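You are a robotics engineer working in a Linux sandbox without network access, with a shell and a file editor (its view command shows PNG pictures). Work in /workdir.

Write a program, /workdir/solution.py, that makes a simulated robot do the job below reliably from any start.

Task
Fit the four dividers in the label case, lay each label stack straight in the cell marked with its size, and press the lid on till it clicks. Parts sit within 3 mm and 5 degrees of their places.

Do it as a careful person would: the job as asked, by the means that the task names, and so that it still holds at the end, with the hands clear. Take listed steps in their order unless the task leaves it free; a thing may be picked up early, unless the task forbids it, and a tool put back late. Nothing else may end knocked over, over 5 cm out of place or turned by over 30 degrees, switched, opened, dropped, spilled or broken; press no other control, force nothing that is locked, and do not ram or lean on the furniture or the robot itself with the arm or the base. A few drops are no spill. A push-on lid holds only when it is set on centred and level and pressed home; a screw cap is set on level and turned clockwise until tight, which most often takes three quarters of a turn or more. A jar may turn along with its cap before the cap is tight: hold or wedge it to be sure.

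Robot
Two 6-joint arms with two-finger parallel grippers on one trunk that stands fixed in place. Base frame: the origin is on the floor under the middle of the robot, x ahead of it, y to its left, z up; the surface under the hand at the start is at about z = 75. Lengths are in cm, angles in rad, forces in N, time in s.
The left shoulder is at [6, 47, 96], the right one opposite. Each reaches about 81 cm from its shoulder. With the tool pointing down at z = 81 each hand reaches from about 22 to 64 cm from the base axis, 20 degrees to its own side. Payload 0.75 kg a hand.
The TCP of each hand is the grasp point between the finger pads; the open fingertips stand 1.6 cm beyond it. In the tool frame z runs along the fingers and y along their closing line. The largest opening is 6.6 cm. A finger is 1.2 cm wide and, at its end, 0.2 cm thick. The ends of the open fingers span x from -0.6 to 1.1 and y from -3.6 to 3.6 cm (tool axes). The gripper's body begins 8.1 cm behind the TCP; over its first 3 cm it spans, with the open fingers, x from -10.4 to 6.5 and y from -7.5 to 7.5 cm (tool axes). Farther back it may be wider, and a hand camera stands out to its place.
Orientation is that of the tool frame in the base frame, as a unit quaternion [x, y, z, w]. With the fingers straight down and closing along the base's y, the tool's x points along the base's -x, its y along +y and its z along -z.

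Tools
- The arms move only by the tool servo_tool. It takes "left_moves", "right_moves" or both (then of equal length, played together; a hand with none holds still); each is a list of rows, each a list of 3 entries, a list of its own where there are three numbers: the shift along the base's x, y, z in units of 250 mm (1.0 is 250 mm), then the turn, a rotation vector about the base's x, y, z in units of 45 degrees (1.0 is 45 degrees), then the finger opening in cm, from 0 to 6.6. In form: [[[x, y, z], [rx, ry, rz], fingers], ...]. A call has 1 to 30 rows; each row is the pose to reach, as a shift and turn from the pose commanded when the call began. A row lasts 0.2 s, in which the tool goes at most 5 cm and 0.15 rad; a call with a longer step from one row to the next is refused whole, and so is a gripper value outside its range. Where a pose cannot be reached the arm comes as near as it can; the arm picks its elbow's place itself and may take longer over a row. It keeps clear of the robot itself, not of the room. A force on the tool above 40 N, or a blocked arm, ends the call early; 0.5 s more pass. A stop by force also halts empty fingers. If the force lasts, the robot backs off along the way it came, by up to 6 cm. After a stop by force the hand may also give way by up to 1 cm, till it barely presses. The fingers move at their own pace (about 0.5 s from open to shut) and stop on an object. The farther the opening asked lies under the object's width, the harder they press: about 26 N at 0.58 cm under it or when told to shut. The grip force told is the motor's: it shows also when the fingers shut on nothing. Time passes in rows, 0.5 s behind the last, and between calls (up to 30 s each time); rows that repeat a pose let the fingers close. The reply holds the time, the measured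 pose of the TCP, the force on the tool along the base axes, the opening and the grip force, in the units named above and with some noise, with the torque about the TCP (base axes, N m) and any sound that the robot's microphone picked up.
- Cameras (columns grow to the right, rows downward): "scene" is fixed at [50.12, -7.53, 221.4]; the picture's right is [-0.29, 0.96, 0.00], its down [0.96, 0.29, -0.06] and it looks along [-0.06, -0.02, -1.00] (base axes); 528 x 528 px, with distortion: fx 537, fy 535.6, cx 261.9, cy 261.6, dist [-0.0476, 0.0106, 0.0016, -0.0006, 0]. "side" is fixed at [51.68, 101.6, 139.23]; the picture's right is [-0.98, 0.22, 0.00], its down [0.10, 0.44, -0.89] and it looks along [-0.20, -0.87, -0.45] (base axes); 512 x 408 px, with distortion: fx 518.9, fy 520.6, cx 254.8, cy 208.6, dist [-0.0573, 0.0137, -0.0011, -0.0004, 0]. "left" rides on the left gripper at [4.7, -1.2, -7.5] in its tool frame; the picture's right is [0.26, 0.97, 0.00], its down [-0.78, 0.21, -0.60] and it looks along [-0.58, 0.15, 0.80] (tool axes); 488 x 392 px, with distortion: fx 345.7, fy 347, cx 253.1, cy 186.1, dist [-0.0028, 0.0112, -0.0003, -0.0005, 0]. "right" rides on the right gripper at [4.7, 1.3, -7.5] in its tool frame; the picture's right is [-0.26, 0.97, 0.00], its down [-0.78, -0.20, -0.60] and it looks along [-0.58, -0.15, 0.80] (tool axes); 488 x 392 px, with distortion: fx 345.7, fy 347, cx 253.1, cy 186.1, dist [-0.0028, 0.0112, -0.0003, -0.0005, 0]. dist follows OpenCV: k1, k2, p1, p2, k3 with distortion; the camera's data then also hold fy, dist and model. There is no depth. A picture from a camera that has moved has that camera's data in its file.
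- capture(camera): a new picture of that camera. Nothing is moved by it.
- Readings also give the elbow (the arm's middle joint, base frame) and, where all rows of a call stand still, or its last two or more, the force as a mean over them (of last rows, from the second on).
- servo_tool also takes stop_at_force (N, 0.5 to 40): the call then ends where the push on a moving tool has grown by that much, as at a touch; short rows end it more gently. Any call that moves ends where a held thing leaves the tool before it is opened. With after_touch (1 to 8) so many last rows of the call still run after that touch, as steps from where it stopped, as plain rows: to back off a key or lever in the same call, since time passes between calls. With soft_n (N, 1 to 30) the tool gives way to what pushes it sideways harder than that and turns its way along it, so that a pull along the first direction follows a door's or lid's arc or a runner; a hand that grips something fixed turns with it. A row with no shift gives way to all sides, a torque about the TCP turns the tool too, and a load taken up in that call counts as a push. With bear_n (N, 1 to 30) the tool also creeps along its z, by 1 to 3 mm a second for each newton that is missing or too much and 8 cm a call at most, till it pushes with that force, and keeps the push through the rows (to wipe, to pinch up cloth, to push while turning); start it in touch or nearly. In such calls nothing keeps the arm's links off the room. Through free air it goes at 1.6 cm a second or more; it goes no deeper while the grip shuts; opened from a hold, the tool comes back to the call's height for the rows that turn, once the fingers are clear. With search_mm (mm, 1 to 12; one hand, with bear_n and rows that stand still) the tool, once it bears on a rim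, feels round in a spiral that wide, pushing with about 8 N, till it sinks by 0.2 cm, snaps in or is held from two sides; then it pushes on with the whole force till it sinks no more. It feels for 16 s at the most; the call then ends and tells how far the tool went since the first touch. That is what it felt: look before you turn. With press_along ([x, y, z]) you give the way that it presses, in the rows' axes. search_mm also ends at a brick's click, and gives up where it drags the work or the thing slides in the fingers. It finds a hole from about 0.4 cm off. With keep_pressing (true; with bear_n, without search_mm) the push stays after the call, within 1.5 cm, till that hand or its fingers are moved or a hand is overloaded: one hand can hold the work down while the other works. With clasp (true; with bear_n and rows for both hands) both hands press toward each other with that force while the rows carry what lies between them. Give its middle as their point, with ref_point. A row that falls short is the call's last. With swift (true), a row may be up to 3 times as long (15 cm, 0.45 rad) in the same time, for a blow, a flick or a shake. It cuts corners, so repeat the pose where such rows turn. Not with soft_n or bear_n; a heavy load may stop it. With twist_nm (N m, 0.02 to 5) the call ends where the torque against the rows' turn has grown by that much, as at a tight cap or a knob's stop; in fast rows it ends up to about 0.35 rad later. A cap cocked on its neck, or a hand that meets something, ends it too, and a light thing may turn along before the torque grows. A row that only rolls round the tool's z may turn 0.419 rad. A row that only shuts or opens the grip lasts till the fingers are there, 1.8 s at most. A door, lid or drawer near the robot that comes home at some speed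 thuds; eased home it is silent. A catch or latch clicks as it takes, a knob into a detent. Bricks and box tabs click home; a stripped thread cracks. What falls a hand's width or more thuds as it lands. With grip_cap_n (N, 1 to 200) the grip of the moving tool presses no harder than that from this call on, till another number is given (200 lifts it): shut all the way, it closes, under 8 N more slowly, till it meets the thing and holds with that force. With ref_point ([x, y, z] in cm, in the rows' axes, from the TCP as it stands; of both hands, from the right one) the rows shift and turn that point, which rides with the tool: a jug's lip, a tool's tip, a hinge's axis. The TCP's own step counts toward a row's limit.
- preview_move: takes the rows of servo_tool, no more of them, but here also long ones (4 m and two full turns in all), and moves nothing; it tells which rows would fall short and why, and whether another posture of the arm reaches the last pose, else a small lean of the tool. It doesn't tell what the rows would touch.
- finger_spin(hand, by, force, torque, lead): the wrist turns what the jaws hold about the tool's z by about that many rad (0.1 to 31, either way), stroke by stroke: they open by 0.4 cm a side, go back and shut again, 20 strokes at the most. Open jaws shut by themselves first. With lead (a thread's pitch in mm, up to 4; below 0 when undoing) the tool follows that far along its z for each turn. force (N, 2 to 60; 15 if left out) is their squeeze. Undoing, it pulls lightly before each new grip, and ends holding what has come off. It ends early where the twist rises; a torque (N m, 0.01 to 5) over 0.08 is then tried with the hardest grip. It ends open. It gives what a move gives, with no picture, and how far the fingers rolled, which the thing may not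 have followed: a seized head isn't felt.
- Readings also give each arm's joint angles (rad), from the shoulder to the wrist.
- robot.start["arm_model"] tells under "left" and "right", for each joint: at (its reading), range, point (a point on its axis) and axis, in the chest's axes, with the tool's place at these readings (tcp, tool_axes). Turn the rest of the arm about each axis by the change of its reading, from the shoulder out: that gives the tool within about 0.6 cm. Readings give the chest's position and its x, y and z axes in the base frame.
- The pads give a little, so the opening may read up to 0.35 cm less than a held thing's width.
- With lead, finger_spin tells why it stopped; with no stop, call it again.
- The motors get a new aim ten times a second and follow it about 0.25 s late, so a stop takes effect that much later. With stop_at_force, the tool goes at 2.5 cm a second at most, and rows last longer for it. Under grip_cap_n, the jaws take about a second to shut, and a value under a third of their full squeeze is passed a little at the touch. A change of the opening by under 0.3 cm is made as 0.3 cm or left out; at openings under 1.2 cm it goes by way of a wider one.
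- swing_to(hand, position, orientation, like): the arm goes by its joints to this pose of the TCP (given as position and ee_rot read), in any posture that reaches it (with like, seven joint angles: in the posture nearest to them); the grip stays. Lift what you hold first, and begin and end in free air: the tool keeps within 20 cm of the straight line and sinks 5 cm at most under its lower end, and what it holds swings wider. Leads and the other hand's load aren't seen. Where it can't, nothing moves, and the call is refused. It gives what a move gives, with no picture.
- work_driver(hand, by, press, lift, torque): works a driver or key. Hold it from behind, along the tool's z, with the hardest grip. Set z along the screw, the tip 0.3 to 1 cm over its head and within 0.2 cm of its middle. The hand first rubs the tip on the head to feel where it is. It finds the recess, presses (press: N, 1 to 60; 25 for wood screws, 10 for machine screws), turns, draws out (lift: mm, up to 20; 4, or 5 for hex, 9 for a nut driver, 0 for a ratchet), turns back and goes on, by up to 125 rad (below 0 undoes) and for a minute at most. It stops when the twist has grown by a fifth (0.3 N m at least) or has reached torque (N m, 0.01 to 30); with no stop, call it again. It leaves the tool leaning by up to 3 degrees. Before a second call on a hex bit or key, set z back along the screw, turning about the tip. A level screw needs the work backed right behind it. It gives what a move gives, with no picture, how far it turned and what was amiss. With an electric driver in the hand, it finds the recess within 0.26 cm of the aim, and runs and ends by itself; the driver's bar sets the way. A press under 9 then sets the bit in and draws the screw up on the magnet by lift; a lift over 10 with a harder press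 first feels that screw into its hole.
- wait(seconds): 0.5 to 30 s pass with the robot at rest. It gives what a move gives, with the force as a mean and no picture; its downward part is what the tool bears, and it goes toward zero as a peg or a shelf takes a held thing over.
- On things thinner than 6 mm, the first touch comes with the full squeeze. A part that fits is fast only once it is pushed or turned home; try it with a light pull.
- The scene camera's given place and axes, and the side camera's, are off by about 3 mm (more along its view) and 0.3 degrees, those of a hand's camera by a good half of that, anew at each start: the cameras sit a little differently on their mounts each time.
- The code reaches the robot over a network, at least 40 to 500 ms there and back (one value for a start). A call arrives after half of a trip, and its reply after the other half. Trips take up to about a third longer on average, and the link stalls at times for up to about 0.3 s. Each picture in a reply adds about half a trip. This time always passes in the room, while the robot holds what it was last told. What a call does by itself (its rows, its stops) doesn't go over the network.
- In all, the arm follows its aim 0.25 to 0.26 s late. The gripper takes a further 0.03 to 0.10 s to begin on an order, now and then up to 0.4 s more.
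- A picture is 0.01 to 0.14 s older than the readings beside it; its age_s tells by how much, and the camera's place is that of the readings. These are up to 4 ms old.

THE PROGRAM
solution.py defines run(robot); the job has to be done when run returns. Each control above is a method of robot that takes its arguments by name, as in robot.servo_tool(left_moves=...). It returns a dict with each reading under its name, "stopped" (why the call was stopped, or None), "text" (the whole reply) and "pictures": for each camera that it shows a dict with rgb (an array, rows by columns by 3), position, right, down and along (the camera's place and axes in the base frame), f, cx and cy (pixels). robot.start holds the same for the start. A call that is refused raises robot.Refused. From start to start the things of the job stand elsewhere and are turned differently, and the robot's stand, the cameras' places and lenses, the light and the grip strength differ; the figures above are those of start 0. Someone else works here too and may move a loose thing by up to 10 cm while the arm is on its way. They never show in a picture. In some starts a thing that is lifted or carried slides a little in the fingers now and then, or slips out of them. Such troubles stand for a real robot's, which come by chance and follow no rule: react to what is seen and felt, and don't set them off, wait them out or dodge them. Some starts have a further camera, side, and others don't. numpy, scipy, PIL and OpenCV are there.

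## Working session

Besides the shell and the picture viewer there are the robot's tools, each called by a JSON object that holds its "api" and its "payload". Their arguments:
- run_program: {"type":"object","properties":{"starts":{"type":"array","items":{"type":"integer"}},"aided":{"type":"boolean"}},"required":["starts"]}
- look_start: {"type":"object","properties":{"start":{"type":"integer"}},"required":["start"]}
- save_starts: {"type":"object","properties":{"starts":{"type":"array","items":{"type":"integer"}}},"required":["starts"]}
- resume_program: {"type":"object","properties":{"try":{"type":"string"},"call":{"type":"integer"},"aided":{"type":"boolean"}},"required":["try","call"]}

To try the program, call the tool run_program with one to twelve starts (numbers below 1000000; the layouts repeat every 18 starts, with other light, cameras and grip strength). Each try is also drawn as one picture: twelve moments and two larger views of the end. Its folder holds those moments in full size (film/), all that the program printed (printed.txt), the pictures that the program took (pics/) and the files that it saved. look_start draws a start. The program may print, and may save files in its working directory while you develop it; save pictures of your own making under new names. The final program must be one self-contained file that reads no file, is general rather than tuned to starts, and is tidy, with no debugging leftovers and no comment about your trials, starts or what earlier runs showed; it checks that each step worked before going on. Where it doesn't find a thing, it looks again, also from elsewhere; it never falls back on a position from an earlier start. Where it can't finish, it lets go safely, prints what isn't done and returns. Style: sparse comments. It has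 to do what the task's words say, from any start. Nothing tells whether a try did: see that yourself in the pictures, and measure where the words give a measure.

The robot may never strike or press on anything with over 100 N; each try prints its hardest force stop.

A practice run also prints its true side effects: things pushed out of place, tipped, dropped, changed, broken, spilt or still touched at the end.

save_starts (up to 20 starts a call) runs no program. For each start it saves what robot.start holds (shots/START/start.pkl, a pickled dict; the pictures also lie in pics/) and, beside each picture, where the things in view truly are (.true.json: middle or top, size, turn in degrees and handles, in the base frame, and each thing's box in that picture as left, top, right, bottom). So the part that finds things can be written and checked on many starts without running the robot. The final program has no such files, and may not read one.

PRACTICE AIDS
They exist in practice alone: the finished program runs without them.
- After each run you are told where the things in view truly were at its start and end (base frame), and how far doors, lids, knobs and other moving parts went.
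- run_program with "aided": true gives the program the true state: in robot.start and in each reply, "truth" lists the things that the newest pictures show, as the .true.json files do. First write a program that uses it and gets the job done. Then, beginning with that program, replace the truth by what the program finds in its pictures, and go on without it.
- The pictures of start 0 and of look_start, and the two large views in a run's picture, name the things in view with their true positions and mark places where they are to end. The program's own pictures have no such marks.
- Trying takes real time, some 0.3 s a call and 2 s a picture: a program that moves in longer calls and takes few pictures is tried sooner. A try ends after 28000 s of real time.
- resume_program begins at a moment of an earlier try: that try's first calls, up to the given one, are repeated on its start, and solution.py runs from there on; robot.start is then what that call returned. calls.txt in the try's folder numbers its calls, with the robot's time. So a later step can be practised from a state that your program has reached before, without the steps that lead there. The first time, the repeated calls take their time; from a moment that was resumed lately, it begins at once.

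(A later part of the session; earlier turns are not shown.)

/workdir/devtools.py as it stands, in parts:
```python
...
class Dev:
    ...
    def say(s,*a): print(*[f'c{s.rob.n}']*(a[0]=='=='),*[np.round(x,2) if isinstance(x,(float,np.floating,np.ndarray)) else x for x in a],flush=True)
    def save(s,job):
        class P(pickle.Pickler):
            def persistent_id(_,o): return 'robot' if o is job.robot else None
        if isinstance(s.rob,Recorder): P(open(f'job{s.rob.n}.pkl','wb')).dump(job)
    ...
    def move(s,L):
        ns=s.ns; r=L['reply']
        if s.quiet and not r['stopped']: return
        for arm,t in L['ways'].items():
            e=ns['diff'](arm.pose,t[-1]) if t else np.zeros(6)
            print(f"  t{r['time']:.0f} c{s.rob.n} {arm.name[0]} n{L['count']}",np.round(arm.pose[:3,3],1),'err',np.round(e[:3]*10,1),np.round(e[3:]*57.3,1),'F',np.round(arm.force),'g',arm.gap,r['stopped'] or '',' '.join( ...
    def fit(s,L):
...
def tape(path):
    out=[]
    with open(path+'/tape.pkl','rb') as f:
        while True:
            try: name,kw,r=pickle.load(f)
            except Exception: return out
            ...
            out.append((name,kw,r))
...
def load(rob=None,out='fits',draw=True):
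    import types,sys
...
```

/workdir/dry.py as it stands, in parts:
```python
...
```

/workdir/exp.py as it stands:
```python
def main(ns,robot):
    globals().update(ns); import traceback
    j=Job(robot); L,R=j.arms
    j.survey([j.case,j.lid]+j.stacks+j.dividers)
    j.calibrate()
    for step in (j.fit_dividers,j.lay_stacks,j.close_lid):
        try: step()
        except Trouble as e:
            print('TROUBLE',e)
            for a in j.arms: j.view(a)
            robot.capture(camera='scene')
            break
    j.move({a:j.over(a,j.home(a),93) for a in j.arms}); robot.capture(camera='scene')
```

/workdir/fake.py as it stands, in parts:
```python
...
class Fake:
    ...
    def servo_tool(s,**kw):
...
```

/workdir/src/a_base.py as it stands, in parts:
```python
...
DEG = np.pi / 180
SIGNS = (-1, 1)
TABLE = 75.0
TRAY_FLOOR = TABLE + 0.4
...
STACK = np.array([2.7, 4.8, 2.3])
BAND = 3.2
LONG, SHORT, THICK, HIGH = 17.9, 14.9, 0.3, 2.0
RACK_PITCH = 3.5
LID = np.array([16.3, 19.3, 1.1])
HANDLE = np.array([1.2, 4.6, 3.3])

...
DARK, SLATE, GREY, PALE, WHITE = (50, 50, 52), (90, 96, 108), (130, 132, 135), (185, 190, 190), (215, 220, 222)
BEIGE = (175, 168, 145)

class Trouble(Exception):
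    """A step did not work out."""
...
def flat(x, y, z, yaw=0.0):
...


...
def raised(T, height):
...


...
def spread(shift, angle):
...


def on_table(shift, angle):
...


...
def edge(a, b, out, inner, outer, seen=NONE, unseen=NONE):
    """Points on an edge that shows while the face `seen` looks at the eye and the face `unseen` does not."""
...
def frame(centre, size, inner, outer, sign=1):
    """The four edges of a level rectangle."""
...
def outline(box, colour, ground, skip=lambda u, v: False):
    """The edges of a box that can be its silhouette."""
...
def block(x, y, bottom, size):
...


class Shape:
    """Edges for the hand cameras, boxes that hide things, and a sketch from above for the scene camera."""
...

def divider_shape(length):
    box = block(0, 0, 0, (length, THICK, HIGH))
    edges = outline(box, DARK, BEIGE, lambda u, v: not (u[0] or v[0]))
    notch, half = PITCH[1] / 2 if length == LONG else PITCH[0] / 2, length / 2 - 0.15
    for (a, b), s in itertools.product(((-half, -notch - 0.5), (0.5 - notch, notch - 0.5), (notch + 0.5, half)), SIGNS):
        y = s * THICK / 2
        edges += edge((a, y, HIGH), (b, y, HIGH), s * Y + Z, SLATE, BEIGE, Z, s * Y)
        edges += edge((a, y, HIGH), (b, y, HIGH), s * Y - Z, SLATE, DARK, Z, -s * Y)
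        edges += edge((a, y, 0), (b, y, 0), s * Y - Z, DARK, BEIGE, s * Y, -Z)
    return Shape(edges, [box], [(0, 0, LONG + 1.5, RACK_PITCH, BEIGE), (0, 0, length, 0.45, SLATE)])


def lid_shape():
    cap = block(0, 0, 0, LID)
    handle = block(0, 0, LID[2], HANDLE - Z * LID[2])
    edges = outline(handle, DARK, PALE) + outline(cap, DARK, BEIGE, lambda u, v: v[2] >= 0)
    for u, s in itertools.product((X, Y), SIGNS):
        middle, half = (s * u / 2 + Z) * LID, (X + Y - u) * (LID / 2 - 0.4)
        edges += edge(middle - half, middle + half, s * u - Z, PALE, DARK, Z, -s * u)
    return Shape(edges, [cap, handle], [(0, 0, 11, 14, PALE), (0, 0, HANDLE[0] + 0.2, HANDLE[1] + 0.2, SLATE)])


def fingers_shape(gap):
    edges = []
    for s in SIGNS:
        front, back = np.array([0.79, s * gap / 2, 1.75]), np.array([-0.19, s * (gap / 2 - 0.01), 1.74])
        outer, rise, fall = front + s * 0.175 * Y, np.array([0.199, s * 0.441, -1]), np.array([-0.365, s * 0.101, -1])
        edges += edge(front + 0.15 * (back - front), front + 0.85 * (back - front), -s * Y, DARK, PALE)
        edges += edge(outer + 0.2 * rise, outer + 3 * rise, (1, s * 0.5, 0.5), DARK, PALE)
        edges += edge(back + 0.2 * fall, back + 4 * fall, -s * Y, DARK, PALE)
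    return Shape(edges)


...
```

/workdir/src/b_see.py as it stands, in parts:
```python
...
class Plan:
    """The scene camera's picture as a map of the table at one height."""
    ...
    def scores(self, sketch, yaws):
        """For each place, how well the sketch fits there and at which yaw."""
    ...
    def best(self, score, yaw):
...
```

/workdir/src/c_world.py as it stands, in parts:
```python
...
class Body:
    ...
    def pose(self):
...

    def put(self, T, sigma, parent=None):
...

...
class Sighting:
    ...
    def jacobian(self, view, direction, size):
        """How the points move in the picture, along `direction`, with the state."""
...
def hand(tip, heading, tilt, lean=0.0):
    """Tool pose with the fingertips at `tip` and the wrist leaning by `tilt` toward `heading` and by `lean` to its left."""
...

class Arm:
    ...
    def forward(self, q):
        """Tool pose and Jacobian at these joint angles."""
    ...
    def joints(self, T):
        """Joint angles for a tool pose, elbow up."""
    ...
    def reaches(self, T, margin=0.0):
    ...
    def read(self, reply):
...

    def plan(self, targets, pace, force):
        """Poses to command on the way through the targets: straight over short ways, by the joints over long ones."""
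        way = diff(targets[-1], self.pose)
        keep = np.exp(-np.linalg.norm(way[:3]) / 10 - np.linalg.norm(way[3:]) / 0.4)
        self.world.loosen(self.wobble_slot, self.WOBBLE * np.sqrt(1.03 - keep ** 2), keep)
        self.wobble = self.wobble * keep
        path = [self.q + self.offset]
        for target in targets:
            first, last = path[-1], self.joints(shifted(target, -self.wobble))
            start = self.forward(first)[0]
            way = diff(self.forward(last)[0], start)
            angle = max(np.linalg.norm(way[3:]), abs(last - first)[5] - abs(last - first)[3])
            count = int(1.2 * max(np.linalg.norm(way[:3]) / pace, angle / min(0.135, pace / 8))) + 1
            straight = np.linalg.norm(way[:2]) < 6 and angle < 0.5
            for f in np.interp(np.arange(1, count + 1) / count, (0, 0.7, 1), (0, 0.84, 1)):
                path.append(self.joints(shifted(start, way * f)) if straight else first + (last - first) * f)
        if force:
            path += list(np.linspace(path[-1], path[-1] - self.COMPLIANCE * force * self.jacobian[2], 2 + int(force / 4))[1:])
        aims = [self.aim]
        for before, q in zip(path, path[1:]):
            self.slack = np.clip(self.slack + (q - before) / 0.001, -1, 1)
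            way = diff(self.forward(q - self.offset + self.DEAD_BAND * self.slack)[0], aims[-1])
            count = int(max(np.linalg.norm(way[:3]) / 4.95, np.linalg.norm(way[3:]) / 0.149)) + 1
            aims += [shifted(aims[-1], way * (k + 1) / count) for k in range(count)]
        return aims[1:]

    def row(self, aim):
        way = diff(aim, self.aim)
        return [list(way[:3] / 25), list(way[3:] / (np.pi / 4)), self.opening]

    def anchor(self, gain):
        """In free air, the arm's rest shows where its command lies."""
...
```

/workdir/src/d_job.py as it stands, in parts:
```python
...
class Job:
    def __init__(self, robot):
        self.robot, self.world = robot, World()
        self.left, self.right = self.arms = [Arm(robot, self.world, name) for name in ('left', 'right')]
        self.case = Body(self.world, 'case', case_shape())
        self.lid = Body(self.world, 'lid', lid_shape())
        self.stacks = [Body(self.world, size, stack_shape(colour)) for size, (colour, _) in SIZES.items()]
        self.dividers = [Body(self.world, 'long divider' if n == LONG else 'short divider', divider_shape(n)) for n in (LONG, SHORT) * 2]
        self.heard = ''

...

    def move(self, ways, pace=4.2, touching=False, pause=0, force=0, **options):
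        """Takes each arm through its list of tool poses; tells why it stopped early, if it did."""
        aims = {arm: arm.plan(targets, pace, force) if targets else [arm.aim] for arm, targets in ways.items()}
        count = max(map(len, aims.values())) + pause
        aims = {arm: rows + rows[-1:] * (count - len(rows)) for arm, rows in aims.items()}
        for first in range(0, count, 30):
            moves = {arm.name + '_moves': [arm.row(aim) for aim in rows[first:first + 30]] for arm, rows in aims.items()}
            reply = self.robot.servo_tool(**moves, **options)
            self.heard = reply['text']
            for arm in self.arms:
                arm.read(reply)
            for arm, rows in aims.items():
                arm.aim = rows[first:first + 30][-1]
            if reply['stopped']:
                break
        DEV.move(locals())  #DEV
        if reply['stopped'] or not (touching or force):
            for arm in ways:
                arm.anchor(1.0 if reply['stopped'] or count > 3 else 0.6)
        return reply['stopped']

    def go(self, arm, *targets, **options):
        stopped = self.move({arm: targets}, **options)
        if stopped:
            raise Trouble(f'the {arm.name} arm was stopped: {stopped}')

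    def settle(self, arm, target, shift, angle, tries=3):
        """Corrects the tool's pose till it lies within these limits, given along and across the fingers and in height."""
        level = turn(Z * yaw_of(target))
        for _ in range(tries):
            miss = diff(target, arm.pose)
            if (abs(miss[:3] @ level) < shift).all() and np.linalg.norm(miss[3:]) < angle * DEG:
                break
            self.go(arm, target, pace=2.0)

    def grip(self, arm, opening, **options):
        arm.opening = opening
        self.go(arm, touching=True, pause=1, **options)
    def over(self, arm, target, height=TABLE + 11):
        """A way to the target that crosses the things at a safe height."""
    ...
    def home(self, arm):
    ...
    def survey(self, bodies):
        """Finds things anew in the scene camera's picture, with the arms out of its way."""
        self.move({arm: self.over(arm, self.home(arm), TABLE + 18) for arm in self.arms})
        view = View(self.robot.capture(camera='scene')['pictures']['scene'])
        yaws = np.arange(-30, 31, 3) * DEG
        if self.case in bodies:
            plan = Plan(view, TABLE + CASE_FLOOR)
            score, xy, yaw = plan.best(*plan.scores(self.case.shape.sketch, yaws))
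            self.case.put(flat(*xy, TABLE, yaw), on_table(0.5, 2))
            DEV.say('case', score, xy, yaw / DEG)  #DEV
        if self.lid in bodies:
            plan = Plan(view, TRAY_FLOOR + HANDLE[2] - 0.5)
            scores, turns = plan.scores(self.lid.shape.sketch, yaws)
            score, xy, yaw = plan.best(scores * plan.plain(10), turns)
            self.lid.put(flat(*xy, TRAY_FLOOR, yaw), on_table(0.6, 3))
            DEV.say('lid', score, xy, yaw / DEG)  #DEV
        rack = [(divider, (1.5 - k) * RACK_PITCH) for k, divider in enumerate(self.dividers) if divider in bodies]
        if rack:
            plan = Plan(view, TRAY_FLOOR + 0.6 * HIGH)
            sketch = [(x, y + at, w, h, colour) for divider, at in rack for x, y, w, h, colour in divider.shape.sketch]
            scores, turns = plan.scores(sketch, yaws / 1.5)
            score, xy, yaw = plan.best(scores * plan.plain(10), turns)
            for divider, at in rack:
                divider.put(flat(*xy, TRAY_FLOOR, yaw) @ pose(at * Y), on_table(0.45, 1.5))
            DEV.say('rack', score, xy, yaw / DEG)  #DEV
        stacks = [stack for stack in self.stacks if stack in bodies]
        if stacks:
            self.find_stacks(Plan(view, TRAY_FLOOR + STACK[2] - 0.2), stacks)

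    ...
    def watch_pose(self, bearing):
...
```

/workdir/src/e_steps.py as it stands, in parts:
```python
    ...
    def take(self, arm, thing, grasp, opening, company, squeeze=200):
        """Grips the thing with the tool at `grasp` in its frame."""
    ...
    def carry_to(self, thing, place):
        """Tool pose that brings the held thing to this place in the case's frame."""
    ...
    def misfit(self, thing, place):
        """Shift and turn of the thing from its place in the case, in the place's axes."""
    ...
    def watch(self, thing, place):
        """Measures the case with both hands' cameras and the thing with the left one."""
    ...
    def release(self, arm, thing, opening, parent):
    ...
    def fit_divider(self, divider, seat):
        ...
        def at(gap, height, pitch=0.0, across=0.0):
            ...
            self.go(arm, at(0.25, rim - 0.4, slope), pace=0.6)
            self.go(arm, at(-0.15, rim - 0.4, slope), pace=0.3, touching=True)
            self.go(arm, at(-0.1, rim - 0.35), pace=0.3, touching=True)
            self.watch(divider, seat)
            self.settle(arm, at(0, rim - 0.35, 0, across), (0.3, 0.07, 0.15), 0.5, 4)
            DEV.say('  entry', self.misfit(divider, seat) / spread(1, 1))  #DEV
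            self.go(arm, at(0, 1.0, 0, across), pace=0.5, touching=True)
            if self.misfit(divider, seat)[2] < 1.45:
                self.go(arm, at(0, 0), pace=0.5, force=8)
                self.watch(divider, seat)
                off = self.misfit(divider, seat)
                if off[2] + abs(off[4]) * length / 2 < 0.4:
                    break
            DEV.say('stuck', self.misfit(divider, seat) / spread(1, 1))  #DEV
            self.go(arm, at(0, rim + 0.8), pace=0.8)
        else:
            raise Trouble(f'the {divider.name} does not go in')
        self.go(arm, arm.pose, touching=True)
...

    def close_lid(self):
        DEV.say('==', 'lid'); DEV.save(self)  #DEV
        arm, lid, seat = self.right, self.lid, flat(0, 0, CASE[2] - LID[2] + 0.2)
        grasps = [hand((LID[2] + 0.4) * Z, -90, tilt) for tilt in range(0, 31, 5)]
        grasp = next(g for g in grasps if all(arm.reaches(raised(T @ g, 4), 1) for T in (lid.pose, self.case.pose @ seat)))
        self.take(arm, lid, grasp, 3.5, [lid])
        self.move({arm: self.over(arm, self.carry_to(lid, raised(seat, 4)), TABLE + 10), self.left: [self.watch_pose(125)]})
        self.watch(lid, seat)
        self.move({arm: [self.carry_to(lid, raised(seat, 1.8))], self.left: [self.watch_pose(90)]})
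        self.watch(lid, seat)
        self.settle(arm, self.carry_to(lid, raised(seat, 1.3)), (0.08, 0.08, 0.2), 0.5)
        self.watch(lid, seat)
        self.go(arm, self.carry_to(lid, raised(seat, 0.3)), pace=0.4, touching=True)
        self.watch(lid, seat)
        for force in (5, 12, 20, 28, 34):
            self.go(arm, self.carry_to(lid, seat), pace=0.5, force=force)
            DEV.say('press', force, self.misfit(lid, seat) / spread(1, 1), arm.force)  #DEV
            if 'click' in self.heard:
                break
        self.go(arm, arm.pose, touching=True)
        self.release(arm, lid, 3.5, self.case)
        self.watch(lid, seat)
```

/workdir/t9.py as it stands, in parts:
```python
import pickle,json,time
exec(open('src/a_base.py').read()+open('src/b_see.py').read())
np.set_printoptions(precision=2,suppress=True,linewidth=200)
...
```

View /workdir/viz/a.png

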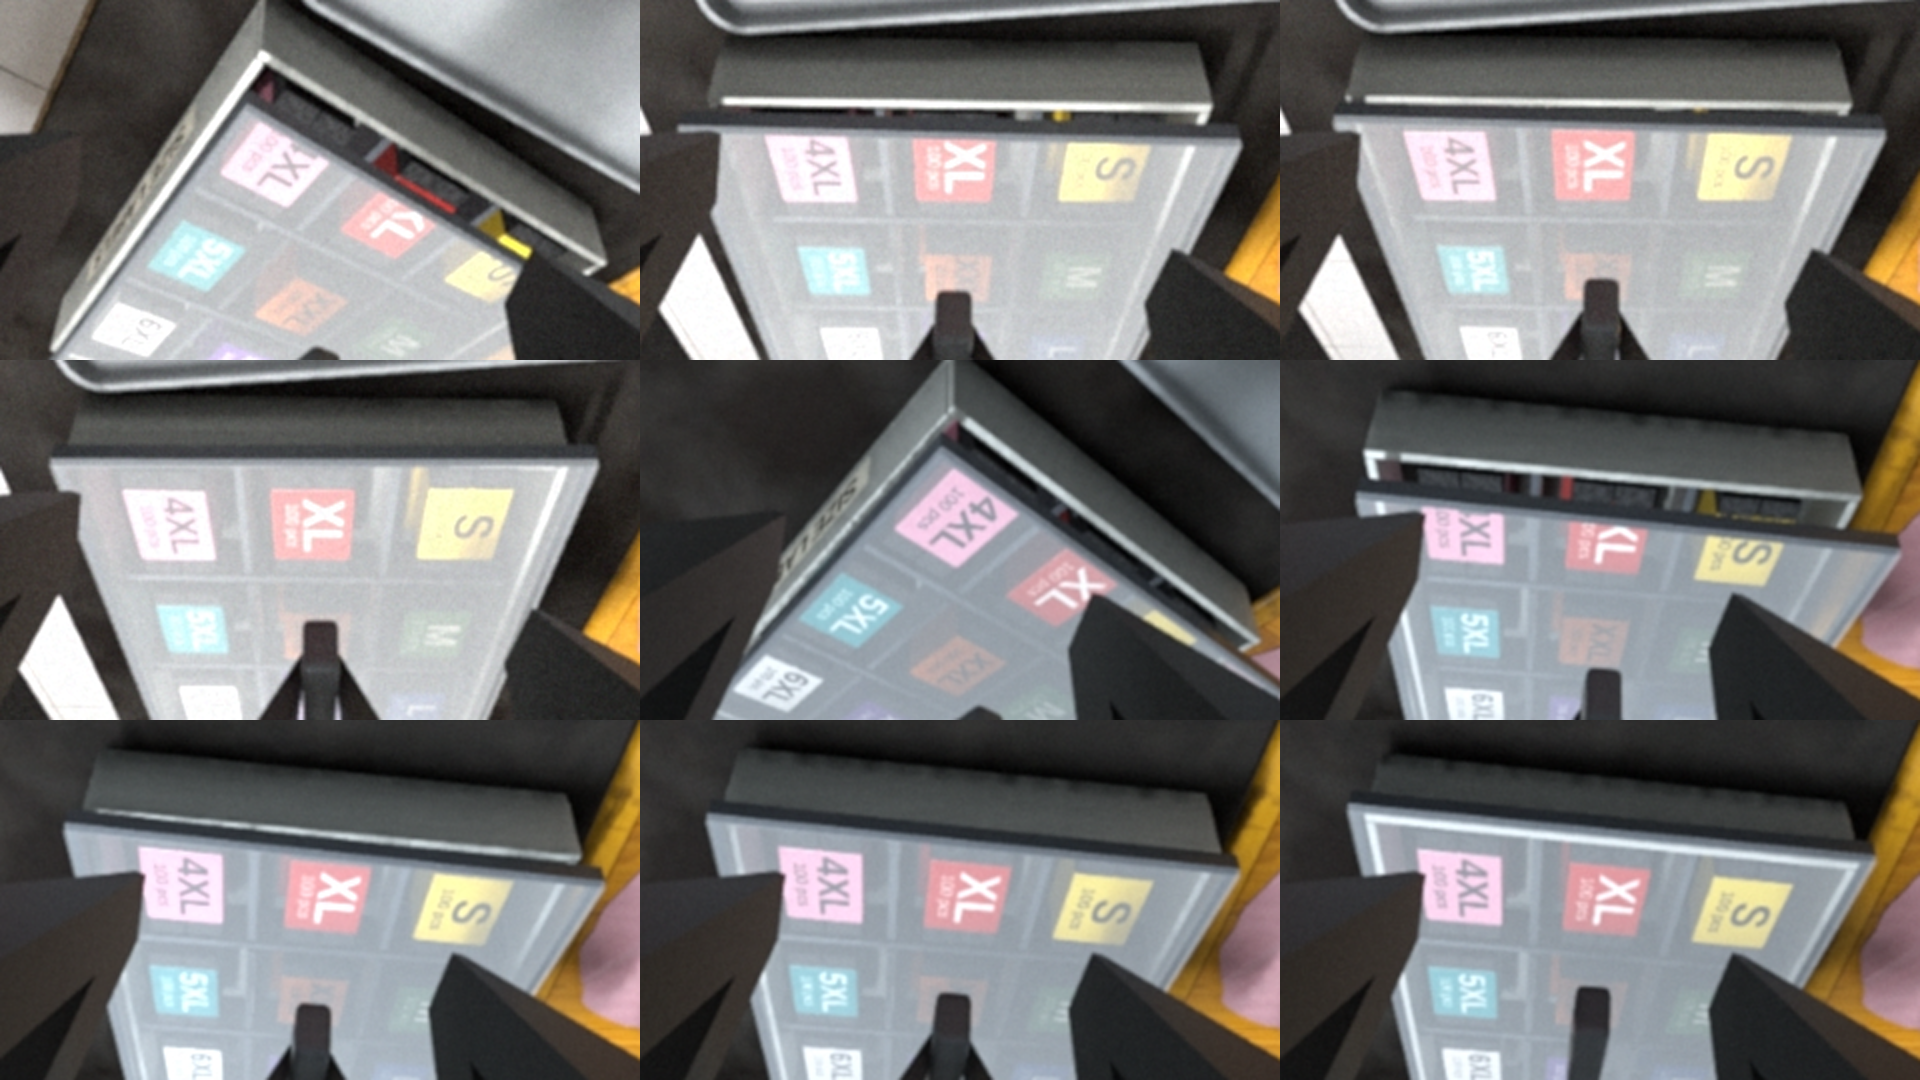

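```bash
cd /workdir && python3 - <<'EOF'
p='src/a_base.py'; s=open(p).read()
s=s.replace("LID = np.array([16.3, 19.3, 1.1])\nHANDLE = np.array([1.2, 4.6, 3.3])","RACK = np.array([20.0, 38.0])\nLID = np.array([16.3, 19.3, 0.8])\nHANDLE = np.array([1.35, 4.85, 3.22])\nLID_SEAT = 2.38")
s=s.replace("BEIGE = (175, 168, 145)","BEIGE, MILKY = (175, 168, 145), (150, 156, 168)")
a=s.index("def lid_shape"); b=s.index("def fingers_shape")
s=s[:a]+'''def lid_shape(ground):
    cap = block(0, 0, 0, LID)
    handle = block(0, 0, LID[2], HANDLE - Z * LID[2])
    edges = outline(handle, DARK, PALE) + outline(cap, DARK, GREY, lambda u, v: v[2] >= 0)
    for u, s in itertools.product((X, Y), SIGNS):
        middle, half = (s * u / 2 + Z) * LID, (X + Y - u) * (LID / 2 - 0.4)
        edges += edge(middle - half, middle + half, s * u - Z, MILKY, DARK, Z, -s * u)
        edges += edge(middle - half, middle + half, s * u + Z, MILKY, ground, Z, s * u)
    return Shape(edges, [cap, handle], [(0, 0, 11, 14, PALE), (0, 0, *HANDLE[:2], SLATE)])


'''+s[b:]
s=s.replace('''def divider_shape(length):''','''def band_shape(colour):
    """A stack in the shade of a cell, where only the top of its band stands out."""
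    return Shape(frame(Z * STACK[2], (STACK[0], BAND), colour, 0.3 * np.array(colour)), [block(0, 0, 0, STACK)])


def divider_shape(length):''')
s=s.replace("    return Shape(edges, [box], [(0, 0, LONG + 1.5, RACK_PITCH, BEIGE), (0, 0, length, 0.45, SLATE)])","    return Shape(edges, [box])")
open(p,'w').write(s)

p='src/c_world.py'; s=open(p).read()
s=s.replace("    def plan(self, targets, pace, force):","    def plan(self, targets, pace):")
s=s.replace('''        if force:
            path += list(np.linspace(path[-1], path[-1] - self.COMPLIANCE * force * self.jacobian[2], 2 + int(force / 4))[1:])
''','')
s=s.replace('''    def row(self, aim):''','''    def harder(self, force):
        """The command that makes the tool, where it is, press down harder by this force."""
        return self.forward(self.joints(self.aim) - self.COMPLIANCE * force * self.jacobian[2])[0]

    def row(self, aim):''')
open(p,'w').write(s)

p='src/d_job.py'; s=open(p).read()
s=s.replace("lid_shape())","lid_shape(BEIGE))")
a=s.index("    def move(self"); b=s.index("    def go(self")
s=s[:a]+'''    def play(self, aims, pause=0, **options):
        """Commands each arm's list of poses; tells why it stopped early, if it did."""
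        count = max(map(len, aims.values())) + pause
        aims = {arm: rows + rows[-1:] * (count - len(rows)) for arm, rows in aims.items()}
        for first in range(0, count, 30):
            moves = {arm.name + '_moves': [arm.row(aim) for aim in rows[first:first + 30]] for arm, rows in aims.items()}
            reply = self.robot.servo_tool(**moves, **options)
            self.snapped |= 'snap' in reply['text'] or 'click' in reply['text']
            DEV.reply = reply  #DEV
            for arm in self.arms:
                arm.read(reply)
            for arm, rows in aims.items():
                arm.aim = rows[first:first + 30][-1]
            if reply['stopped']:
                for arm in aims:
                    arm.anchor(1.0)
                return reply['stopped']

    def move(self, ways, pace=4.2, touching=False, **options):
        """Takes each arm through its list of tool poses."""
        aims = {arm: arm.plan(targets, pace) if targets else [arm.aim] for arm, targets in ways.items()}
        stopped = self.play(aims, **options)
        DEV.move(locals())  #DEV
        if stopped:
            raise Trouble(f'an arm was stopped: {stopped}')
        if not touching:
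            for arm in ways:
                arm.anchor(1.0 if len(aims[arm]) > 3 else 0.6)

'''+s[b:]
a=s.index("    def go(self"); b=s.index("    def settle(self")
s=s[:a]+'''    def go(self, arm, *targets, **options):
        self.move({arm: targets}, **options)

    def press(self, arms, force):
        """Bears down in steps till each arm feels this force or something snaps home."""
        self.snapped = False
        for _ in range(4 + int(force / 3)):
            missing = {arm: force - np.linalg.norm(arm.force) for arm in arms}
            if max(missing.values()) < 1.5 or self.snapped:
                break
            stopped = self.play({arm: [arm.harder(np.clip(0.8 * lack, 0, 4))] for arm, lack in missing.items()}, pause=1)
            DEV.say('  press', *[a.force for a in arms], arms[0].pose[:3, 3], self.snapped, stopped)  #DEV
            if stopped:
                break

'''+s[b:]
s=s.replace("self.heard = ''","self.snapped = False")
a=s.index("        rack = [(divider"); b=s.index("        stacks = [stack for")
s=s[:a]+'''        rack = [(divider, RACK[1] / 2 - (k + 1) * RACK_PITCH) for k, divider in enumerate(self.dividers) if divider in bodies]
        if rack:
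            plan = Plan(view, TRAY_FLOOR + 0.5 * HIGH)
            sketch = [(0, 0, *(RACK + 3), DARK), (0, 0, *RACK, BEIGE)] + [(0, y, SHORT, 0.4, GREY) for _, y in rack]
            score, xy, yaw = plan.best(*plan.scores(sketch, yaws / 2))
            for divider, y in rack:
                divider.put(flat(*xy, TRAY_FLOOR, yaw) @ pose(y * Y), on_table(0.45, 1.5))
            DEV.say('rack', score, xy, yaw / DEG, rack[0][0].pose[:2, 3])  #DEV
'''+s[b:]
open(p,'w').write(s)

p='devtools.py'; s=open(p).read()
s=s.replace("ns=s.ns; r=L['reply']","ns=s.ns; r=s.reply").replace("n{L['count']}","n{len(L['aims'][arm])}").replace("r['stopped'] or '',' '.join","(r['stopped'] or '')[:110],' '.join")
open(p,'w').write(s)

p='src/e_steps.py'; s=open(p).read()
s=s.replace("""                self.go(arm, at(0, 0), pace=0.5, force=8)
""","""                self.go(arm, at(0, -0.15), pace=0.5, touching=True)
                self.press([arm], 12)
""")
a=s.index("    def close_lid")
s=s[:a]+'''    def close_lid(self):
        DEV.say('==', 'lid'); DEV.save(self)  #DEV
        arm, lid, seat = self.right, self.lid, flat(0, 0, LID_SEAT)
        grasps = [hand((LID[2] + 0.35) * Z, -90, tilt) for tilt in range(0, 31, 5)]
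        grasp = next(g for g in grasps if all(arm.reaches(raised(T @ g, 4), 1) for T in (lid.pose, self.case.pose @ seat)))
        self.take(arm, lid, grasp, 3.5, [lid])
        lid.shape, self.left.opening = lid_shape(DARK), 6.6
        self.move({arm: self.over(arm, self.carry_to(lid, raised(seat, 4.5)), TABLE + 10), self.left: [self.watch_pose(125)]})
        self.watch(lid, seat)
        self.move({arm: [self.carry_to(lid, raised(seat, 2))], self.left: [self.watch_pose(90)]})
        self.watch(lid, seat)
        self.settle(arm, self.carry_to(lid, raised(seat, 1.0)), (0.08, 0.08, 0.2), 0.5, 4)
        self.watch(lid, seat)
        self.go(arm, self.carry_to(lid, raised(seat, 0.1)), pace=0.4, touching=True)
        self.watch(lid, seat)
        self.press([arm], 12)
        self.watch(lid, seat)
        self.press([arm], 38)
        DEV.say('snapped', self.snapped, arm.force, self.misfit(lid, seat) / spread(1, 1))  #DEV
        self.go(arm, arm.pose, touching=True)
        self.release(arm, lid, 3.5, self.case)
        self.watch(lid, seat)
'''
open(p,'w').write(s)
EOF
cp exp.py exp_full.py; sed -i 's/for step in (j.fit_dividers,j.lay_stacks,j.close_lid)/for step in (j.close_lid,)/' exp.py; export OMP_NUM_THREADS=1; cat > t14.py <<'EOF'
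import glob,devtools,numpy as np,cv2,pickle,json
def scenes(r):
    with open(r+'/tape.pkl','rb') as f:
        st=pickle.load(f)[2]
        while True:
            n,k,x=pickle.load(f)
            if 'scene' in x['pictures']: break
    p=x['pictures']['scene']; p['rgb']=cv2.imdecode(p['rgb'],1); return st,p
def test(s,st,p):
    class R: pass
    rob=R(); rob.start=st; rob.n=0; ns=devtools.load(rob,'viz/fits'); out=[]; ns['DEV'].say=lambda *a:out.append(a)
    j=ns['Job'](rob); j.move=lambda *a,**k:None; rob.capture=lambda camera:{'pictures':{'scene':p}}
    j.survey([j.case]+j.dividers)
    T=json.load(open(glob.glob(f'shots/{s}/pics/*scene.true.json')[0]))['things']; d=[x for x in T if 'divider' in x['name']][0]; c=[x for x in T if x['name']=='label case'][0]
    print(s,round(out[1][1],2),(j.dividers[0].pose[:2,3]-d['centre'][:2]).round(1),round(out[1][3]-d['yaw'],1),'case',(j.case.pose[:2,3]-c['centre'][:2]).round(1),end=' | ')
for r in sorted(glob.glob('runs/009*')): test(int(r.split('start')[1]),*scenes(r))
for s in range(18):
    st=pickle.load(open(f'shots/{s}/start.pkl','rb')); test(s,st,st['pictures']['scene'])
EOF
python3 t14.py; python3 dry.py 0
```

```text
0 0.93 [0.5 0.3] -0.5 case [0.3 0.1] | 11 0.83 [-0.6 -0.2] 0.5 case [-0.5  0.1] | 15 0.69 [0.7 0.1] -0.5 case [1. 0.] | 2 0.8 [-0.5  0.2] 0.5 case [-0.5  0.4] | 6 0.86 [-0.4 -0.4] 0.0 case [-0.3 -0.1] | 9 0.86 [ 0.1 -1. ] -1.0 case [-0.1 -0.8] | 0 0.86 [0.5 0. ] -0.5 case [0.5 0.1] | 1 0.76 [-0.1 -1.1] -0.5 case [-0.2 -0.7] | 2 0.75 [-0.5  0.2] 0.5 case [-0.5  0.4] | 3 0.86 [-1.   0.1] 0.0 case [ 11.6 -26.4] | 4 0.82 [ 0.2 -0.5] -0.5 case [ 0.2 -0.4] | 5 0.81 [ 0.2 -0.7] -0.5 case [ 0.2 -0.2] | 6 0.86 [-0.4 -0.4] 0.0 case [-0.3 -0.1] | 7 0.81 [-0.  -0.2] 0.5 case [ 0.2 -0.2] | 8 0.82 [ 0.3 -0.6] 0.0 case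 [ 0.5 -0.2] | 9 0.85 [ 0.1 -1. ] -1.0 case [-0.1 -0.8] | 10 0.82 [ 0.3 -0.3] -0.5 case [ 14.6 -25.6] | 11 0.83 [-0.6 -0.2] 0.5 case [-0.5  0.1] | 12 0.78 [-0.2  0.4] -1.0 case [-0.6  0.9] | 13 0.69 [-0.4 -0. ] 1.0 case [0.1 0.5] | 14 0.9 [ 0.1 -0.5] -0.5 case [0.  0.1] | 15 0.53 [-3.8 60.8] 4.0 case [0.8 0. ] | 16 0.89 [ 0.  -0.6] 0.0 case [ 0.5 -0.2] | 17 0.88 [0.2 0.6] -0.5 case [ 11.8 -25.4] | 0 t 79 calls 43 grips [1] [-0.    0.73  0.89] [0.84 1.52 2.9 ] [-0.    0.82 -1.23] [0.72 1.56 2.9 ]
```

{"api": "run_program", "payload": {"starts": [15,11,22,43,64,85]}}

```text
start 15: the program ran to its end; ended at 72 s after 43 calls; force stops 0; side effects: none; picture: runs/010_start15/film.png
truly, at the start (base frame, cm): label case middle [32.2, -1.0, 76.5], turned -91.0 degrees; long divider middle [35.4, -16.1, 76.4], turned 2.0 degrees; short divider middle [35.5, -19.6, 76.4], turned 2.0 degrees; long divider middle [35.6, -23.1, 76.4], turned 2.0 degrees; short divider middle [35.7, -26.6, 76.4], turned 2.0 degrees; label stack middle [33.7, 15.6, 76.5], turned -81.0 degrees; label stack middle [26.3, 31.4, 76.5], turned -88.0 degrees; label stack middle [39.1, 24.5, 76.5], turned -87.0 degrees; label stack middle [27.6, 15.3, 76.5], turned -92.0 degrees; label stack middle [38.5, 32.6, 76.5], turned -78.0 degrees; label stack middle [39.8, 16.2, 76.5], turned -89.0 degrees; label stack middle [32.4, 31.9, 76.5], turned -79.0 degrees; label stack middle [27.0, 23.2, 76.5], turned -81.0 degrees; label stack middle [33.1, 23.9, 76.5], turned -85.0 degrees; case lid middle [36.0, -40.2, 77.0], turned -88.0 degrees; pink rag middle [52.0, 0.7, 75.2], its own corners [[48.3, 5.8, 75.0], [47.9, -4.4, 75.1], [51.8, -6.4, 75.4], [58.6, 5.8, 75.4]],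 75% lying open
truly, at the end (base frame, cm): label case middle [32.6, -1.0, 76.5], turned -91.0 degrees; long divider middle [35.4, -16.1, 76.4], turned 2.0 degrees; short divider middle [35.5, -19.6, 76.4], turned 2.0 degrees; long divider middle [35.6, -23.1, 76.4], turned 2.0 degrees; short divider middle [35.7, -26.6, 76.4], turned 2.0 degrees; label stack middle [33.7, 15.6, 76.5], turned -81.0 degrees; label stack middle [26.3, 31.4, 76.5], turned -88.0 degrees; label stack middle [39.1, 24.5, 76.5], turned -87.0 degrees; label stack middle [27.6, 15.3, 76.5], turned -92.0 degrees; label stack middle [38.5, 32.6, 76.5], turned -78.0 degrees; label stack middle [39.8, 16.2, 76.5], turned -89.0 degrees; label stack middle [32.4, 31.9, 76.5], turned -79.0 degrees; label stack middle [27.0, 23.2, 76.5], turned -81.0 degrees; label stack middle [33.1, 23.9, 76.5], turned -85.0 degrees; case lid middle [32.6, -1.0, 79.0], turned -91.0 degrees; label stack tray middle [33.1, 23.8, 75.6], turned -85.0 degrees

start 11: the program ran to its end; ended at 71 s after 45 calls; force stops 0; side effects: none; picture: runs/010_start11/film.png
truly, at the start (base frame, cm): label case middle [50.0, -11.8, 76.5], turned -96.0 degrees; long divider middle [49.4, -28.3, 76.4], turned 1.0 degrees; short divider middle [49.5, -31.8, 76.4], turned 1.0 degrees; long divider middle [49.6, -35.3, 76.4], turned 1.0 degrees; short divider middle [49.6, -38.8, 76.4], turned 1.0 degrees; label stack middle [49.5, 5.7, 76.5], turned -89.0 degrees; label stack middle [44.4, 22.4, 76.5], turned -97.0 degrees; label stack middle [56.1, 13.7, 76.5], turned -95.0 degrees; label stack middle [43.4, 6.2, 76.5], turned -100.0 degrees; label stack middle [56.6, 21.8, 76.5], turned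 -87.0 degrees; label stack middle [55.5, 5.4, 76.5], turned -97.0 degrees; label stack middle [50.5, 22.0, 76.5], turned -87.0 degrees; label stack middle [43.9, 14.1, 76.5], turned -89.0 degrees; label stack middle [50.0, 13.9, 76.5], turned -94.0 degrees; case lid middle [49.9, -52.4, 77.0], turned -89.0 degrees; label stack tray middle [50.0, 13.9, 75.6], turned -94.0 degrees
truly, at the end (base frame, cm): label case middle [49.5, -11.9, 76.5], turned -96.0 degrees; long divider middle [49.4, -28.3, 76.4], turned 1.0 degrees; short divider middle [49.5, -31.8, 76.4], turned 1.0 degrees; long divider middle [49.6, -35.3, 76.4], turned 1.0 degrees; short divider middle [49.6, -38.8, 76.4], turned 1.0 degrees; label stack middle [49.5, 5.7, 76.5], turned -89.0 degrees; label stack middle [44.4, 22.4, 76.5], turned -97.0 degrees; label stack middle [56.1, 13.7, 76.5], turned -95.0 degrees; label stack middle [43.4, 6.2, 76.5], turned -100.0 degrees; label stack middle [56.6, 21.8, 76.5], turned -87.0 degrees; label stack middle [55.5, 5.4, 76.5], turned -97.0 degrees; label stack middle [50.5, 22.0, 76.5], turned -87.0 degrees; label stack middle [43.9, 14.1, 76.5], turned -89.0 degrees; label stack middle [50.0, 13.9, 76.5], turned -94.0 degrees; case lid middle [49.5, -11.9, 79.0], turned -96.0 degrees

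start 22: the program ran to its end; ended at 66 s after 46 calls; force stops 0; side effects: none; picture: runs/010_start22/film.png
truly, at the start (base frame, cm): label case middle [52.3, -11.9, 76.5], turned -94.0 degrees; long divider middle [50.7, -26.8, 76.4], turned -1.0 degrees; short divider middle [50.7, -30.3, 76.4], turned -1.0 degrees; long divider middle [50.6, -33.8, 76.4], turned -1.0 degrees; short divider middle [50.6, -37.3, 76.4], turned -1.0 degrees; label stack middle [48.9, 5.8, 76.5], turned -82.0 degrees; label stack middle [41.9, 21.7, 76.5], turned -90.0 degrees; label stack middle [54.6, 14.5, 76.5], turned -88.0 degrees; label stack middle [42.8, 5.6, 76.5], turned -93.0 degrees; label stack middle [54.1, 22.6, 76.5], turned -80.0 degrees; label stack middle [55.0, 6.2, 76.5], turned -90.0 degrees; label stack middle [48.0, 22.1, 76.5], turned -80.0 degrees; label stack middle [42.4, 13.5, 76.5], turned -82.0 degrees; label stack middle [48.5, 14.0, 76.5], turned -87.0 degrees; case lid middle [50.4, -50.9, 77.0], turned -91.0 degrees; label stack tray middle [48.5, 14.0, 75.6], turned -87.0 degrees
truly, at the end (base frame, cm): label case middle [53.0, -11.9, 76.5], turned -94.0 degrees; long divider middle [50.7, -26.8, 76.4], turned -1.0 degrees; short divider middle [50.6, -30.3, 76.4], turned -1.0 degrees; long divider middle [50.6, -33.8, 76.4], turned -1.0 degrees; short divider middle [50.6, -37.3, 76.4], turned -1.0 degrees; label stack middle [48.9, 5.8, 76.5], turned -82.0 degrees; label stack middle [41.9, 21.7, 76.5], turned -90.0 degrees; label stack middle [54.6, 14.5, 76.5], turned -88.0 degrees; label stack middle [42.8, 5.6, 76.5], turned -93.0 degrees; label stack middle [54.1, 22.6, 76.5], turned -80.0 degrees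; label stack middle [55.0, 6.2, 76.5], turned -90.0 degrees; label stack middle [48.0, 22.1, 76.5], turned -80.0 degrees; label stack middle [42.4, 13.5, 76.5], turned -82.0 degrees; label stack middle [48.5, 14.0, 76.5], turned -87.0 degrees; case lid middle [53.0, -11.9, 79.0], turned -94.0 degrees

start 43: the program ran to its end; ended at 65 s after 43 calls; force stops 0; side effects: none; picture: runs/010_start43/film.png
truly, at the start (base frame, cm): label case middle [50.5, -15.3, 76.5], turned -86.0 degrees; long divider middle [49.1, -30.8, 76.4], turned 1.0 degrees; short divider middle [49.2, -34.3, 76.4], turned 1.0 degrees; long divider middle [49.3, -37.8, 76.4], turned 1.0 degrees; short divider middle [49.3, -41.3, 76.4], turned 1.0 degrees; label stack middle [48.8, 1.3, 76.5], turned -86.0 degrees; label stack middle [42.7, 17.6, 76.5], turned -93.0 degrees; label stack middle [54.9, 9.7, 76.5], turned -92.0 degrees; label stack middle [42.7, 1.4, 76.5], turned -96.0 degrees; label stack middle [54.9, 17.8, 76.5], turned -83.0 degrees; label stack middle [54.9, 1.3, 76.5], turned -94.0 degrees; label stack middle [48.8, 17.6, 76.5], turned -83.0 degrees; label stack middle [42.7, 9.3, 76.5], turned -85.0 degrees; label stack middle [48.8, 9.5, 76.5], turned -90.0 degrees; case lid middle [49.6, -54.9, 77.0], turned -89.0 degrees; label stack tray middle [48.8, 9.5, 75.6], turned -90.0 degrees
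truly, at the end (base frame, cm): label case middle [50.5, -15.3, 76.5], turned -86.0 degrees; long divider middle [49.1, -30.8, 76.4], turned 1.0 degrees; short divider middle [49.2, -34.3, 76.4], turned 1.0 degrees; long divider middle [49.3, -37.8, 76.4], turned 1.0 degrees; short divider middle [49.3, -41.3, 76.4], turned 1.0 degrees; label stack middle [48.8, 1.3, 76.5], turned -86.0 degrees; label stack middle [42.7, 17.6, 76.5], turned -93.0 degrees; label stack middle [54.9, 9.7, 76.5], turned -92.0 degrees; label stack middle [42.7, 1.4, 76.5], turned -96.0 degrees; label stack middle [54.9, 17.8, 76.5], turned -83.0 degrees; label stack middle [54.9, 1.3, 76.5], turned -94.0 degrees; label stack middle [48.8, 17.6, 76.5], turned -83.0 degrees; label stack middle [42.7, 9.3, 76.5], turned -85.0 degrees; label stack middle [48.8, 9.5, 76.5], turned -90.0 degrees; case lid middle [50.5, -15.3, 79.0], turned -86.0 degrees

start 64: the program ran to its end; ended at 74 s after 45 calls; force stops 0; side effects: none; picture: runs/010_start64/film.png
truly, at the start (base frame, cm): label case middle [45.4, -16.1, 76.5], turned -89.0 degrees; long divider middle [46.1, -32.0, 76.4], turned -1.0 degrees; short divider middle [46.1, -35.5, 76.4], turned -1.0 degrees; long divider middle [46.0, -39.0, 76.4], turned -1.0 degrees; short divider middle [45.9, -42.5, 76.4], turned -1.0 degrees; label stack middle [41.7, 1.7, 76.5], turned -86.0 degrees; label stack middle [35.7, 18.1, 76.5], turned -93.0 degrees; label stack middle [47.8, 10.1, 76.5], turned -92.0 degrees; label stack middle [35.6, 1.9, 76.5], turned -97.0 degrees; label stack middle [47.9, 18.2, 76.5], turned -83.0 degrees; label stack middle [47.8, 1.8, 76.5], turned -94.0 degrees; label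 stack middle [41.8, 18.1, 76.5], turned -84.0 degrees; label stack middle [35.6, 9.8, 76.5], turned -86.0 degrees; label stack middle [41.7, 10.0, 76.5], turned -90.0 degrees; case lid middle [45.6, -56.1, 77.0], turned -91.0 degrees; label stack tray middle [41.7, 10.0, 75.6], turned -90.0 degrees
truly, at the end (base frame, cm): label case middle [45.4, -16.1, 76.5], turned -89.0 degrees; long divider middle [46.1, -32.0, 76.4], turned -1.0 degrees; short divider middle [46.1, -35.5, 76.4], turned -1.0 degrees; long divider middle [46.0, -39.0, 76.4], turned -1.0 degrees; short divider middle [45.9, -42.5, 76.4], turned -1.0 degrees; label stack middle [41.7, 1.7, 76.5], turned -86.0 degrees; label stack middle [35.7, 18.1, 76.5], turned -93.0 degrees; label stack middle [47.8, 10.1, 76.5], turned -92.0 degrees; label stack middle [35.6, 1.9, 76.5], turned -97.0 degrees; label stack middle [47.9, 18.2, 76.5], turned -83.0 degrees; label stack middle [47.8, 1.8, 76.5], turned -94.0 degrees; label stack middle [41.8, 18.1, 76.5], turned -84.0 degrees; label stack middle [35.6, 9.8, 76.5], turned -86.0 degrees; label stack middle [41.7, 10.0, 76.5], turned -90.0 degrees; case lid middle [45.4, -16.1, 79.0], turned -89.0 degrees; label stack tray middle [41.7, 10.0, 75.6], turned -90.0 degrees

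start 85: the program ran to its end; ended at 69 s after 44 calls; force stops 0; side effects: none; picture: runs/010_start85/film.png
truly, at the start (base frame, cm): label case middle [37.9, -6.8, 76.5], turned -96.0 degrees; long divider middle [37.6, -23.1, 76.4], turned 2.0 degrees; short divider middle [37.7, -26.6, 76.4], turned 2.0 degrees; long divider middle [37.8, -30.1, 76.4], turned 2.0 degrees; short divider middle [37.9, -33.5, 76.4], turned 2.0 degrees; label stack middle [37.2, 11.7, 76.5], turned -85.0 degrees; label stack middle [30.9, 28.0, 76.5], turned -92.0 degrees; label stack middle [43.2, 20.2, 76.5], turned -91.0 degrees; label stack middle [31.1, 11.8, 76.5], turned -96.0 degrees; label stack middle [43.1, 28.3, 76.5], turned -82.0 degrees; label stack middle [43.3, 11.9, 76.5], turned -93.0 degrees; label stack middle [37.0, 28.1, 76.5], turned -83.0 degrees; label stack middle [31.0, 19.7, 76.5], turned -84.0 degrees; label stack middle [37.1, 20.0, 76.5], turned -89.0 degrees; case lid middle [38.4, -47.1, 77.0], turned -88.0 degrees; label stack tray middle [37.1, 20.0, 75.6], turned -89.0 degrees
truly, at the end (base frame, cm): label case middle [37.9, -6.8, 76.5], turned -96.0 degrees; long divider middle [37.6, -23.1, 76.4], turned 2.0 degrees; short divider middle [37.7, -26.6, 76.4], turned 2.0 degrees; long divider middle [37.8, -30.1, 76.4], turned 2.0 degrees; short divider middle [37.9, -33.5, 76.4], turned 2.0 degrees; label stack middle [37.2, 11.7, 76.5], turned -85.0 degrees; label stack middle [30.9, 28.0, 76.5], turned -92.0 degrees; label stack middle [43.2, 20.2, 76.5], turned -91.0 degrees; label stack middle [31.1, 11.8, 76.5], turned -96.0 degrees; label stack middle [43.1, 28.3, 76.5], turned -82.0 degrees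; label stack middle [43.3, 11.9, 76.5], turned -93.0 degrees; label stack middle [37.0, 28.1, 76.5], turned -83.0 degrees; label stack middle [31.0, 19.7, 76.5], turned -84.0 degrees; label stack middle [37.1, 20.0, 76.5], turned -89.0 degrees; case lid middle [37.9, -6.8, 79.0], turned -96.0 degrees; label stack tray middle [37.1, 20.0, 75.6], turned -89.0 degrees
```

```bash
cd /workdir; for s in 15 11 22 43 64 85; do echo "-- $s"; sed -n '/== lid/,$p' runs/010_start$s/log.txt | grep -E "press|snap|TROUB|Error" | sed 's/ *press//' | awk '{printf "%s", $0 " "} END {print ""}' | sed 's/  */ /g; s/False None//g' | cut -c1-420; sed -n '/== lid/,$p' runs/010_start$s/log.txt | grep -E "lid n" | awk '{printf "%s/%s ", $6,$8} END {print ""}';  sed -n '/== lid/,$p' runs/010_start$s/log.txt | grep rel | tail -3; done
```

```text
-- 15
 [ 0.4 1.1 15.6] [32.57 -1.76 80.25]  [-0.2 -0.1 18.4] [32.56 -1.76 80.24]  [ 1. -0.2 20.5] [32.56 -1.76 80.24]  [-0.1 0.6 29.6] [32.56 -1.82 80.15] True None snapped True [-0.1 0.6 29.6] [ 0.1 -0.08 0.17 0.18 -0.24 0.1 ] 
0.91/0.33 0.86/0.23 0.65/0.60 0.79/0.41 0.82/0.47 0.73/0.37 0.73/0.42 0.77/0.34 
  rel [ 0.07 -0.04  0.29  0.3  -0.03  0.09]
  rel [ 0.1  -0.01  0.27  0.18 -0.24  0.11]
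  rel [ 0.1  -0.08  0.17  0.05 -0.25  0.18]
-- 11
 [ 1.8 1.8 13.1] [ 50.01 -12.32 80.2 ]  [-1.1 -0.8 15.3] [ 50. -12.34 80.2 ]  [ 3.1 3.2 19.8] [ 49.99 -12.34 80.23]  [-3.5 -1.8 23.5] [ 49.98 -12.35 80.22]  [ 3. 3.2 27. ] [ 49.96 -12.31 80.11] True None snapped True [ 3. 3.2 27. ] [-0.02 0.01 0.19 0.09 -0.4 0.11] 
0.90/0.25 0.89/0.26 0.67/0.45 0.78/0.47 0.74/0.46 0.72/0.47 0.74/0.53 0.68/0.51 
  rel [-0.04  0.01  0.3  -0.06 -0.21 -0.02]
  rel [ 0.01  0.    0.27 -0.07 -0.4  -0.03]
  rel [-0.04  0.02  0.18 -0.17 -0.6   0.2 ]
-- 22
 [3.6 3.6 9.7] [ 52.35 -12.98 80.31]  [-0.1 -0.6 13.1] [ 52.35 -12.98 80.29]  [ 1.2 1. 18. ] [ 52.35 -12.98 80.27]  [ 5.1 3. 21.3] [ 52.33 -13. 80.18] True None snapped True [ 5.1 3. 21.3] [-0. -0.07 0.18 0.02 0.02 0.22] 
0.87/0.37 0.80/0.28 0.71/0.46 0.80/0.36 0.85/0.52 0.83/0.50 0.85/0.51 0.74/0.42 
  rel [ 0.03 -0.06  0.42  0.02 -0.31  0.04]
  rel [ 0.03 -0.06  0.32 -0.14 -0.29  0.04]
  rel [-0.01 -0.06  0.2  -0.17 -0.13  0.13]
-- 43
 [ 3.8 3.1 13.2] [ 50.1 -15.99 80.55]  [ 2.5 1.5 14. ] [ 50.09 -15.98 80.54]  [ 0.5 0.3 18.6] [ 50.09 -15.98 80.52]  [ 5.6 3.6 23.4] [ 50.09 -15.97 80.4 ] True None snapped True [ 5.6 3.6 23.4] [ 0.08 0.02 0.16 -0.18 -0.31 0.14] 
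0.86/0.37 0.87/0.37 0.67/0.41 0.78/0.24 0.81/0.43 0.83/0.36 0.79/0.44 0.79/0.38 
  rel [ 0.04  0.01  0.36  0.07 -0.24  0.17]
  rel [ 0.09  0.01  0.31 -0.18 -0.31  0.13]
  rel [ 0.05  0.01  0.21 -0.31 -0.17  0.13]
-- 64
 [-0.1 -0.7 10.8] [ 45.41 -16.69 80.54]  [-1.1 -0.3 15.9] [ 45.42 -16.68 80.52]  [-2.7 -1.4 21.3] [ 45.42 -16.69 80.51]  [-0.5 -0.2 23.8] [ 45.42 -16.69 80.5 ]  [ 0.9 0. 27.3] [ 45.4 -16.72 80.39] True None snapped True [ 0.9 0. 27.3] [ 0.01 -0.04 0.16 0.18 -0.12 0. ] 
0.54/0.52 0.90/0.35 0.68/0.46 0.81/0.43 0.81/0.38 0.74/0.38 0.73/0.33 0.79/0.34 
  rel [-0.02 -0.03  0.34  0.05 -0.15  0.04]
  rel [ 0.02 -0.04  0.3  -0.14 -0.3   0.15]
  rel [-0.01 -0.02  0.19 -0.2  -0.14  0.  ]
-- 85
 [ 2.1 2.7 13.9] [38.04 -6.64 80.26]  [ 2.3 2.5 17.1] [38.05 -6.65 80.24]  [ 1.2 2.3 20. ] [38.05 -6.66 80.24]  [ 2.1 1.4 21.4] [38.07 -6.71 80.17] True None snapped True [ 2.1 1.4 21.4] [ 0.09 0.07 0.19 -0.02 -0.34 0.03] 
0.90/0.24 0.85/0.23 0.70/0.45 0.75/0.43 0.74/0.34 0.71/0.31 0.72/0.35 0.73/0.35 
  rel [ 0.03  0.11  0.31 -0.09 -0.1   0.04]
  rel [ 0.07  0.13  0.28 -0.1  -0.26  0.05]
  rel [ 0.08  0.08  0.16 -0.2  -0.29  0.03]
```

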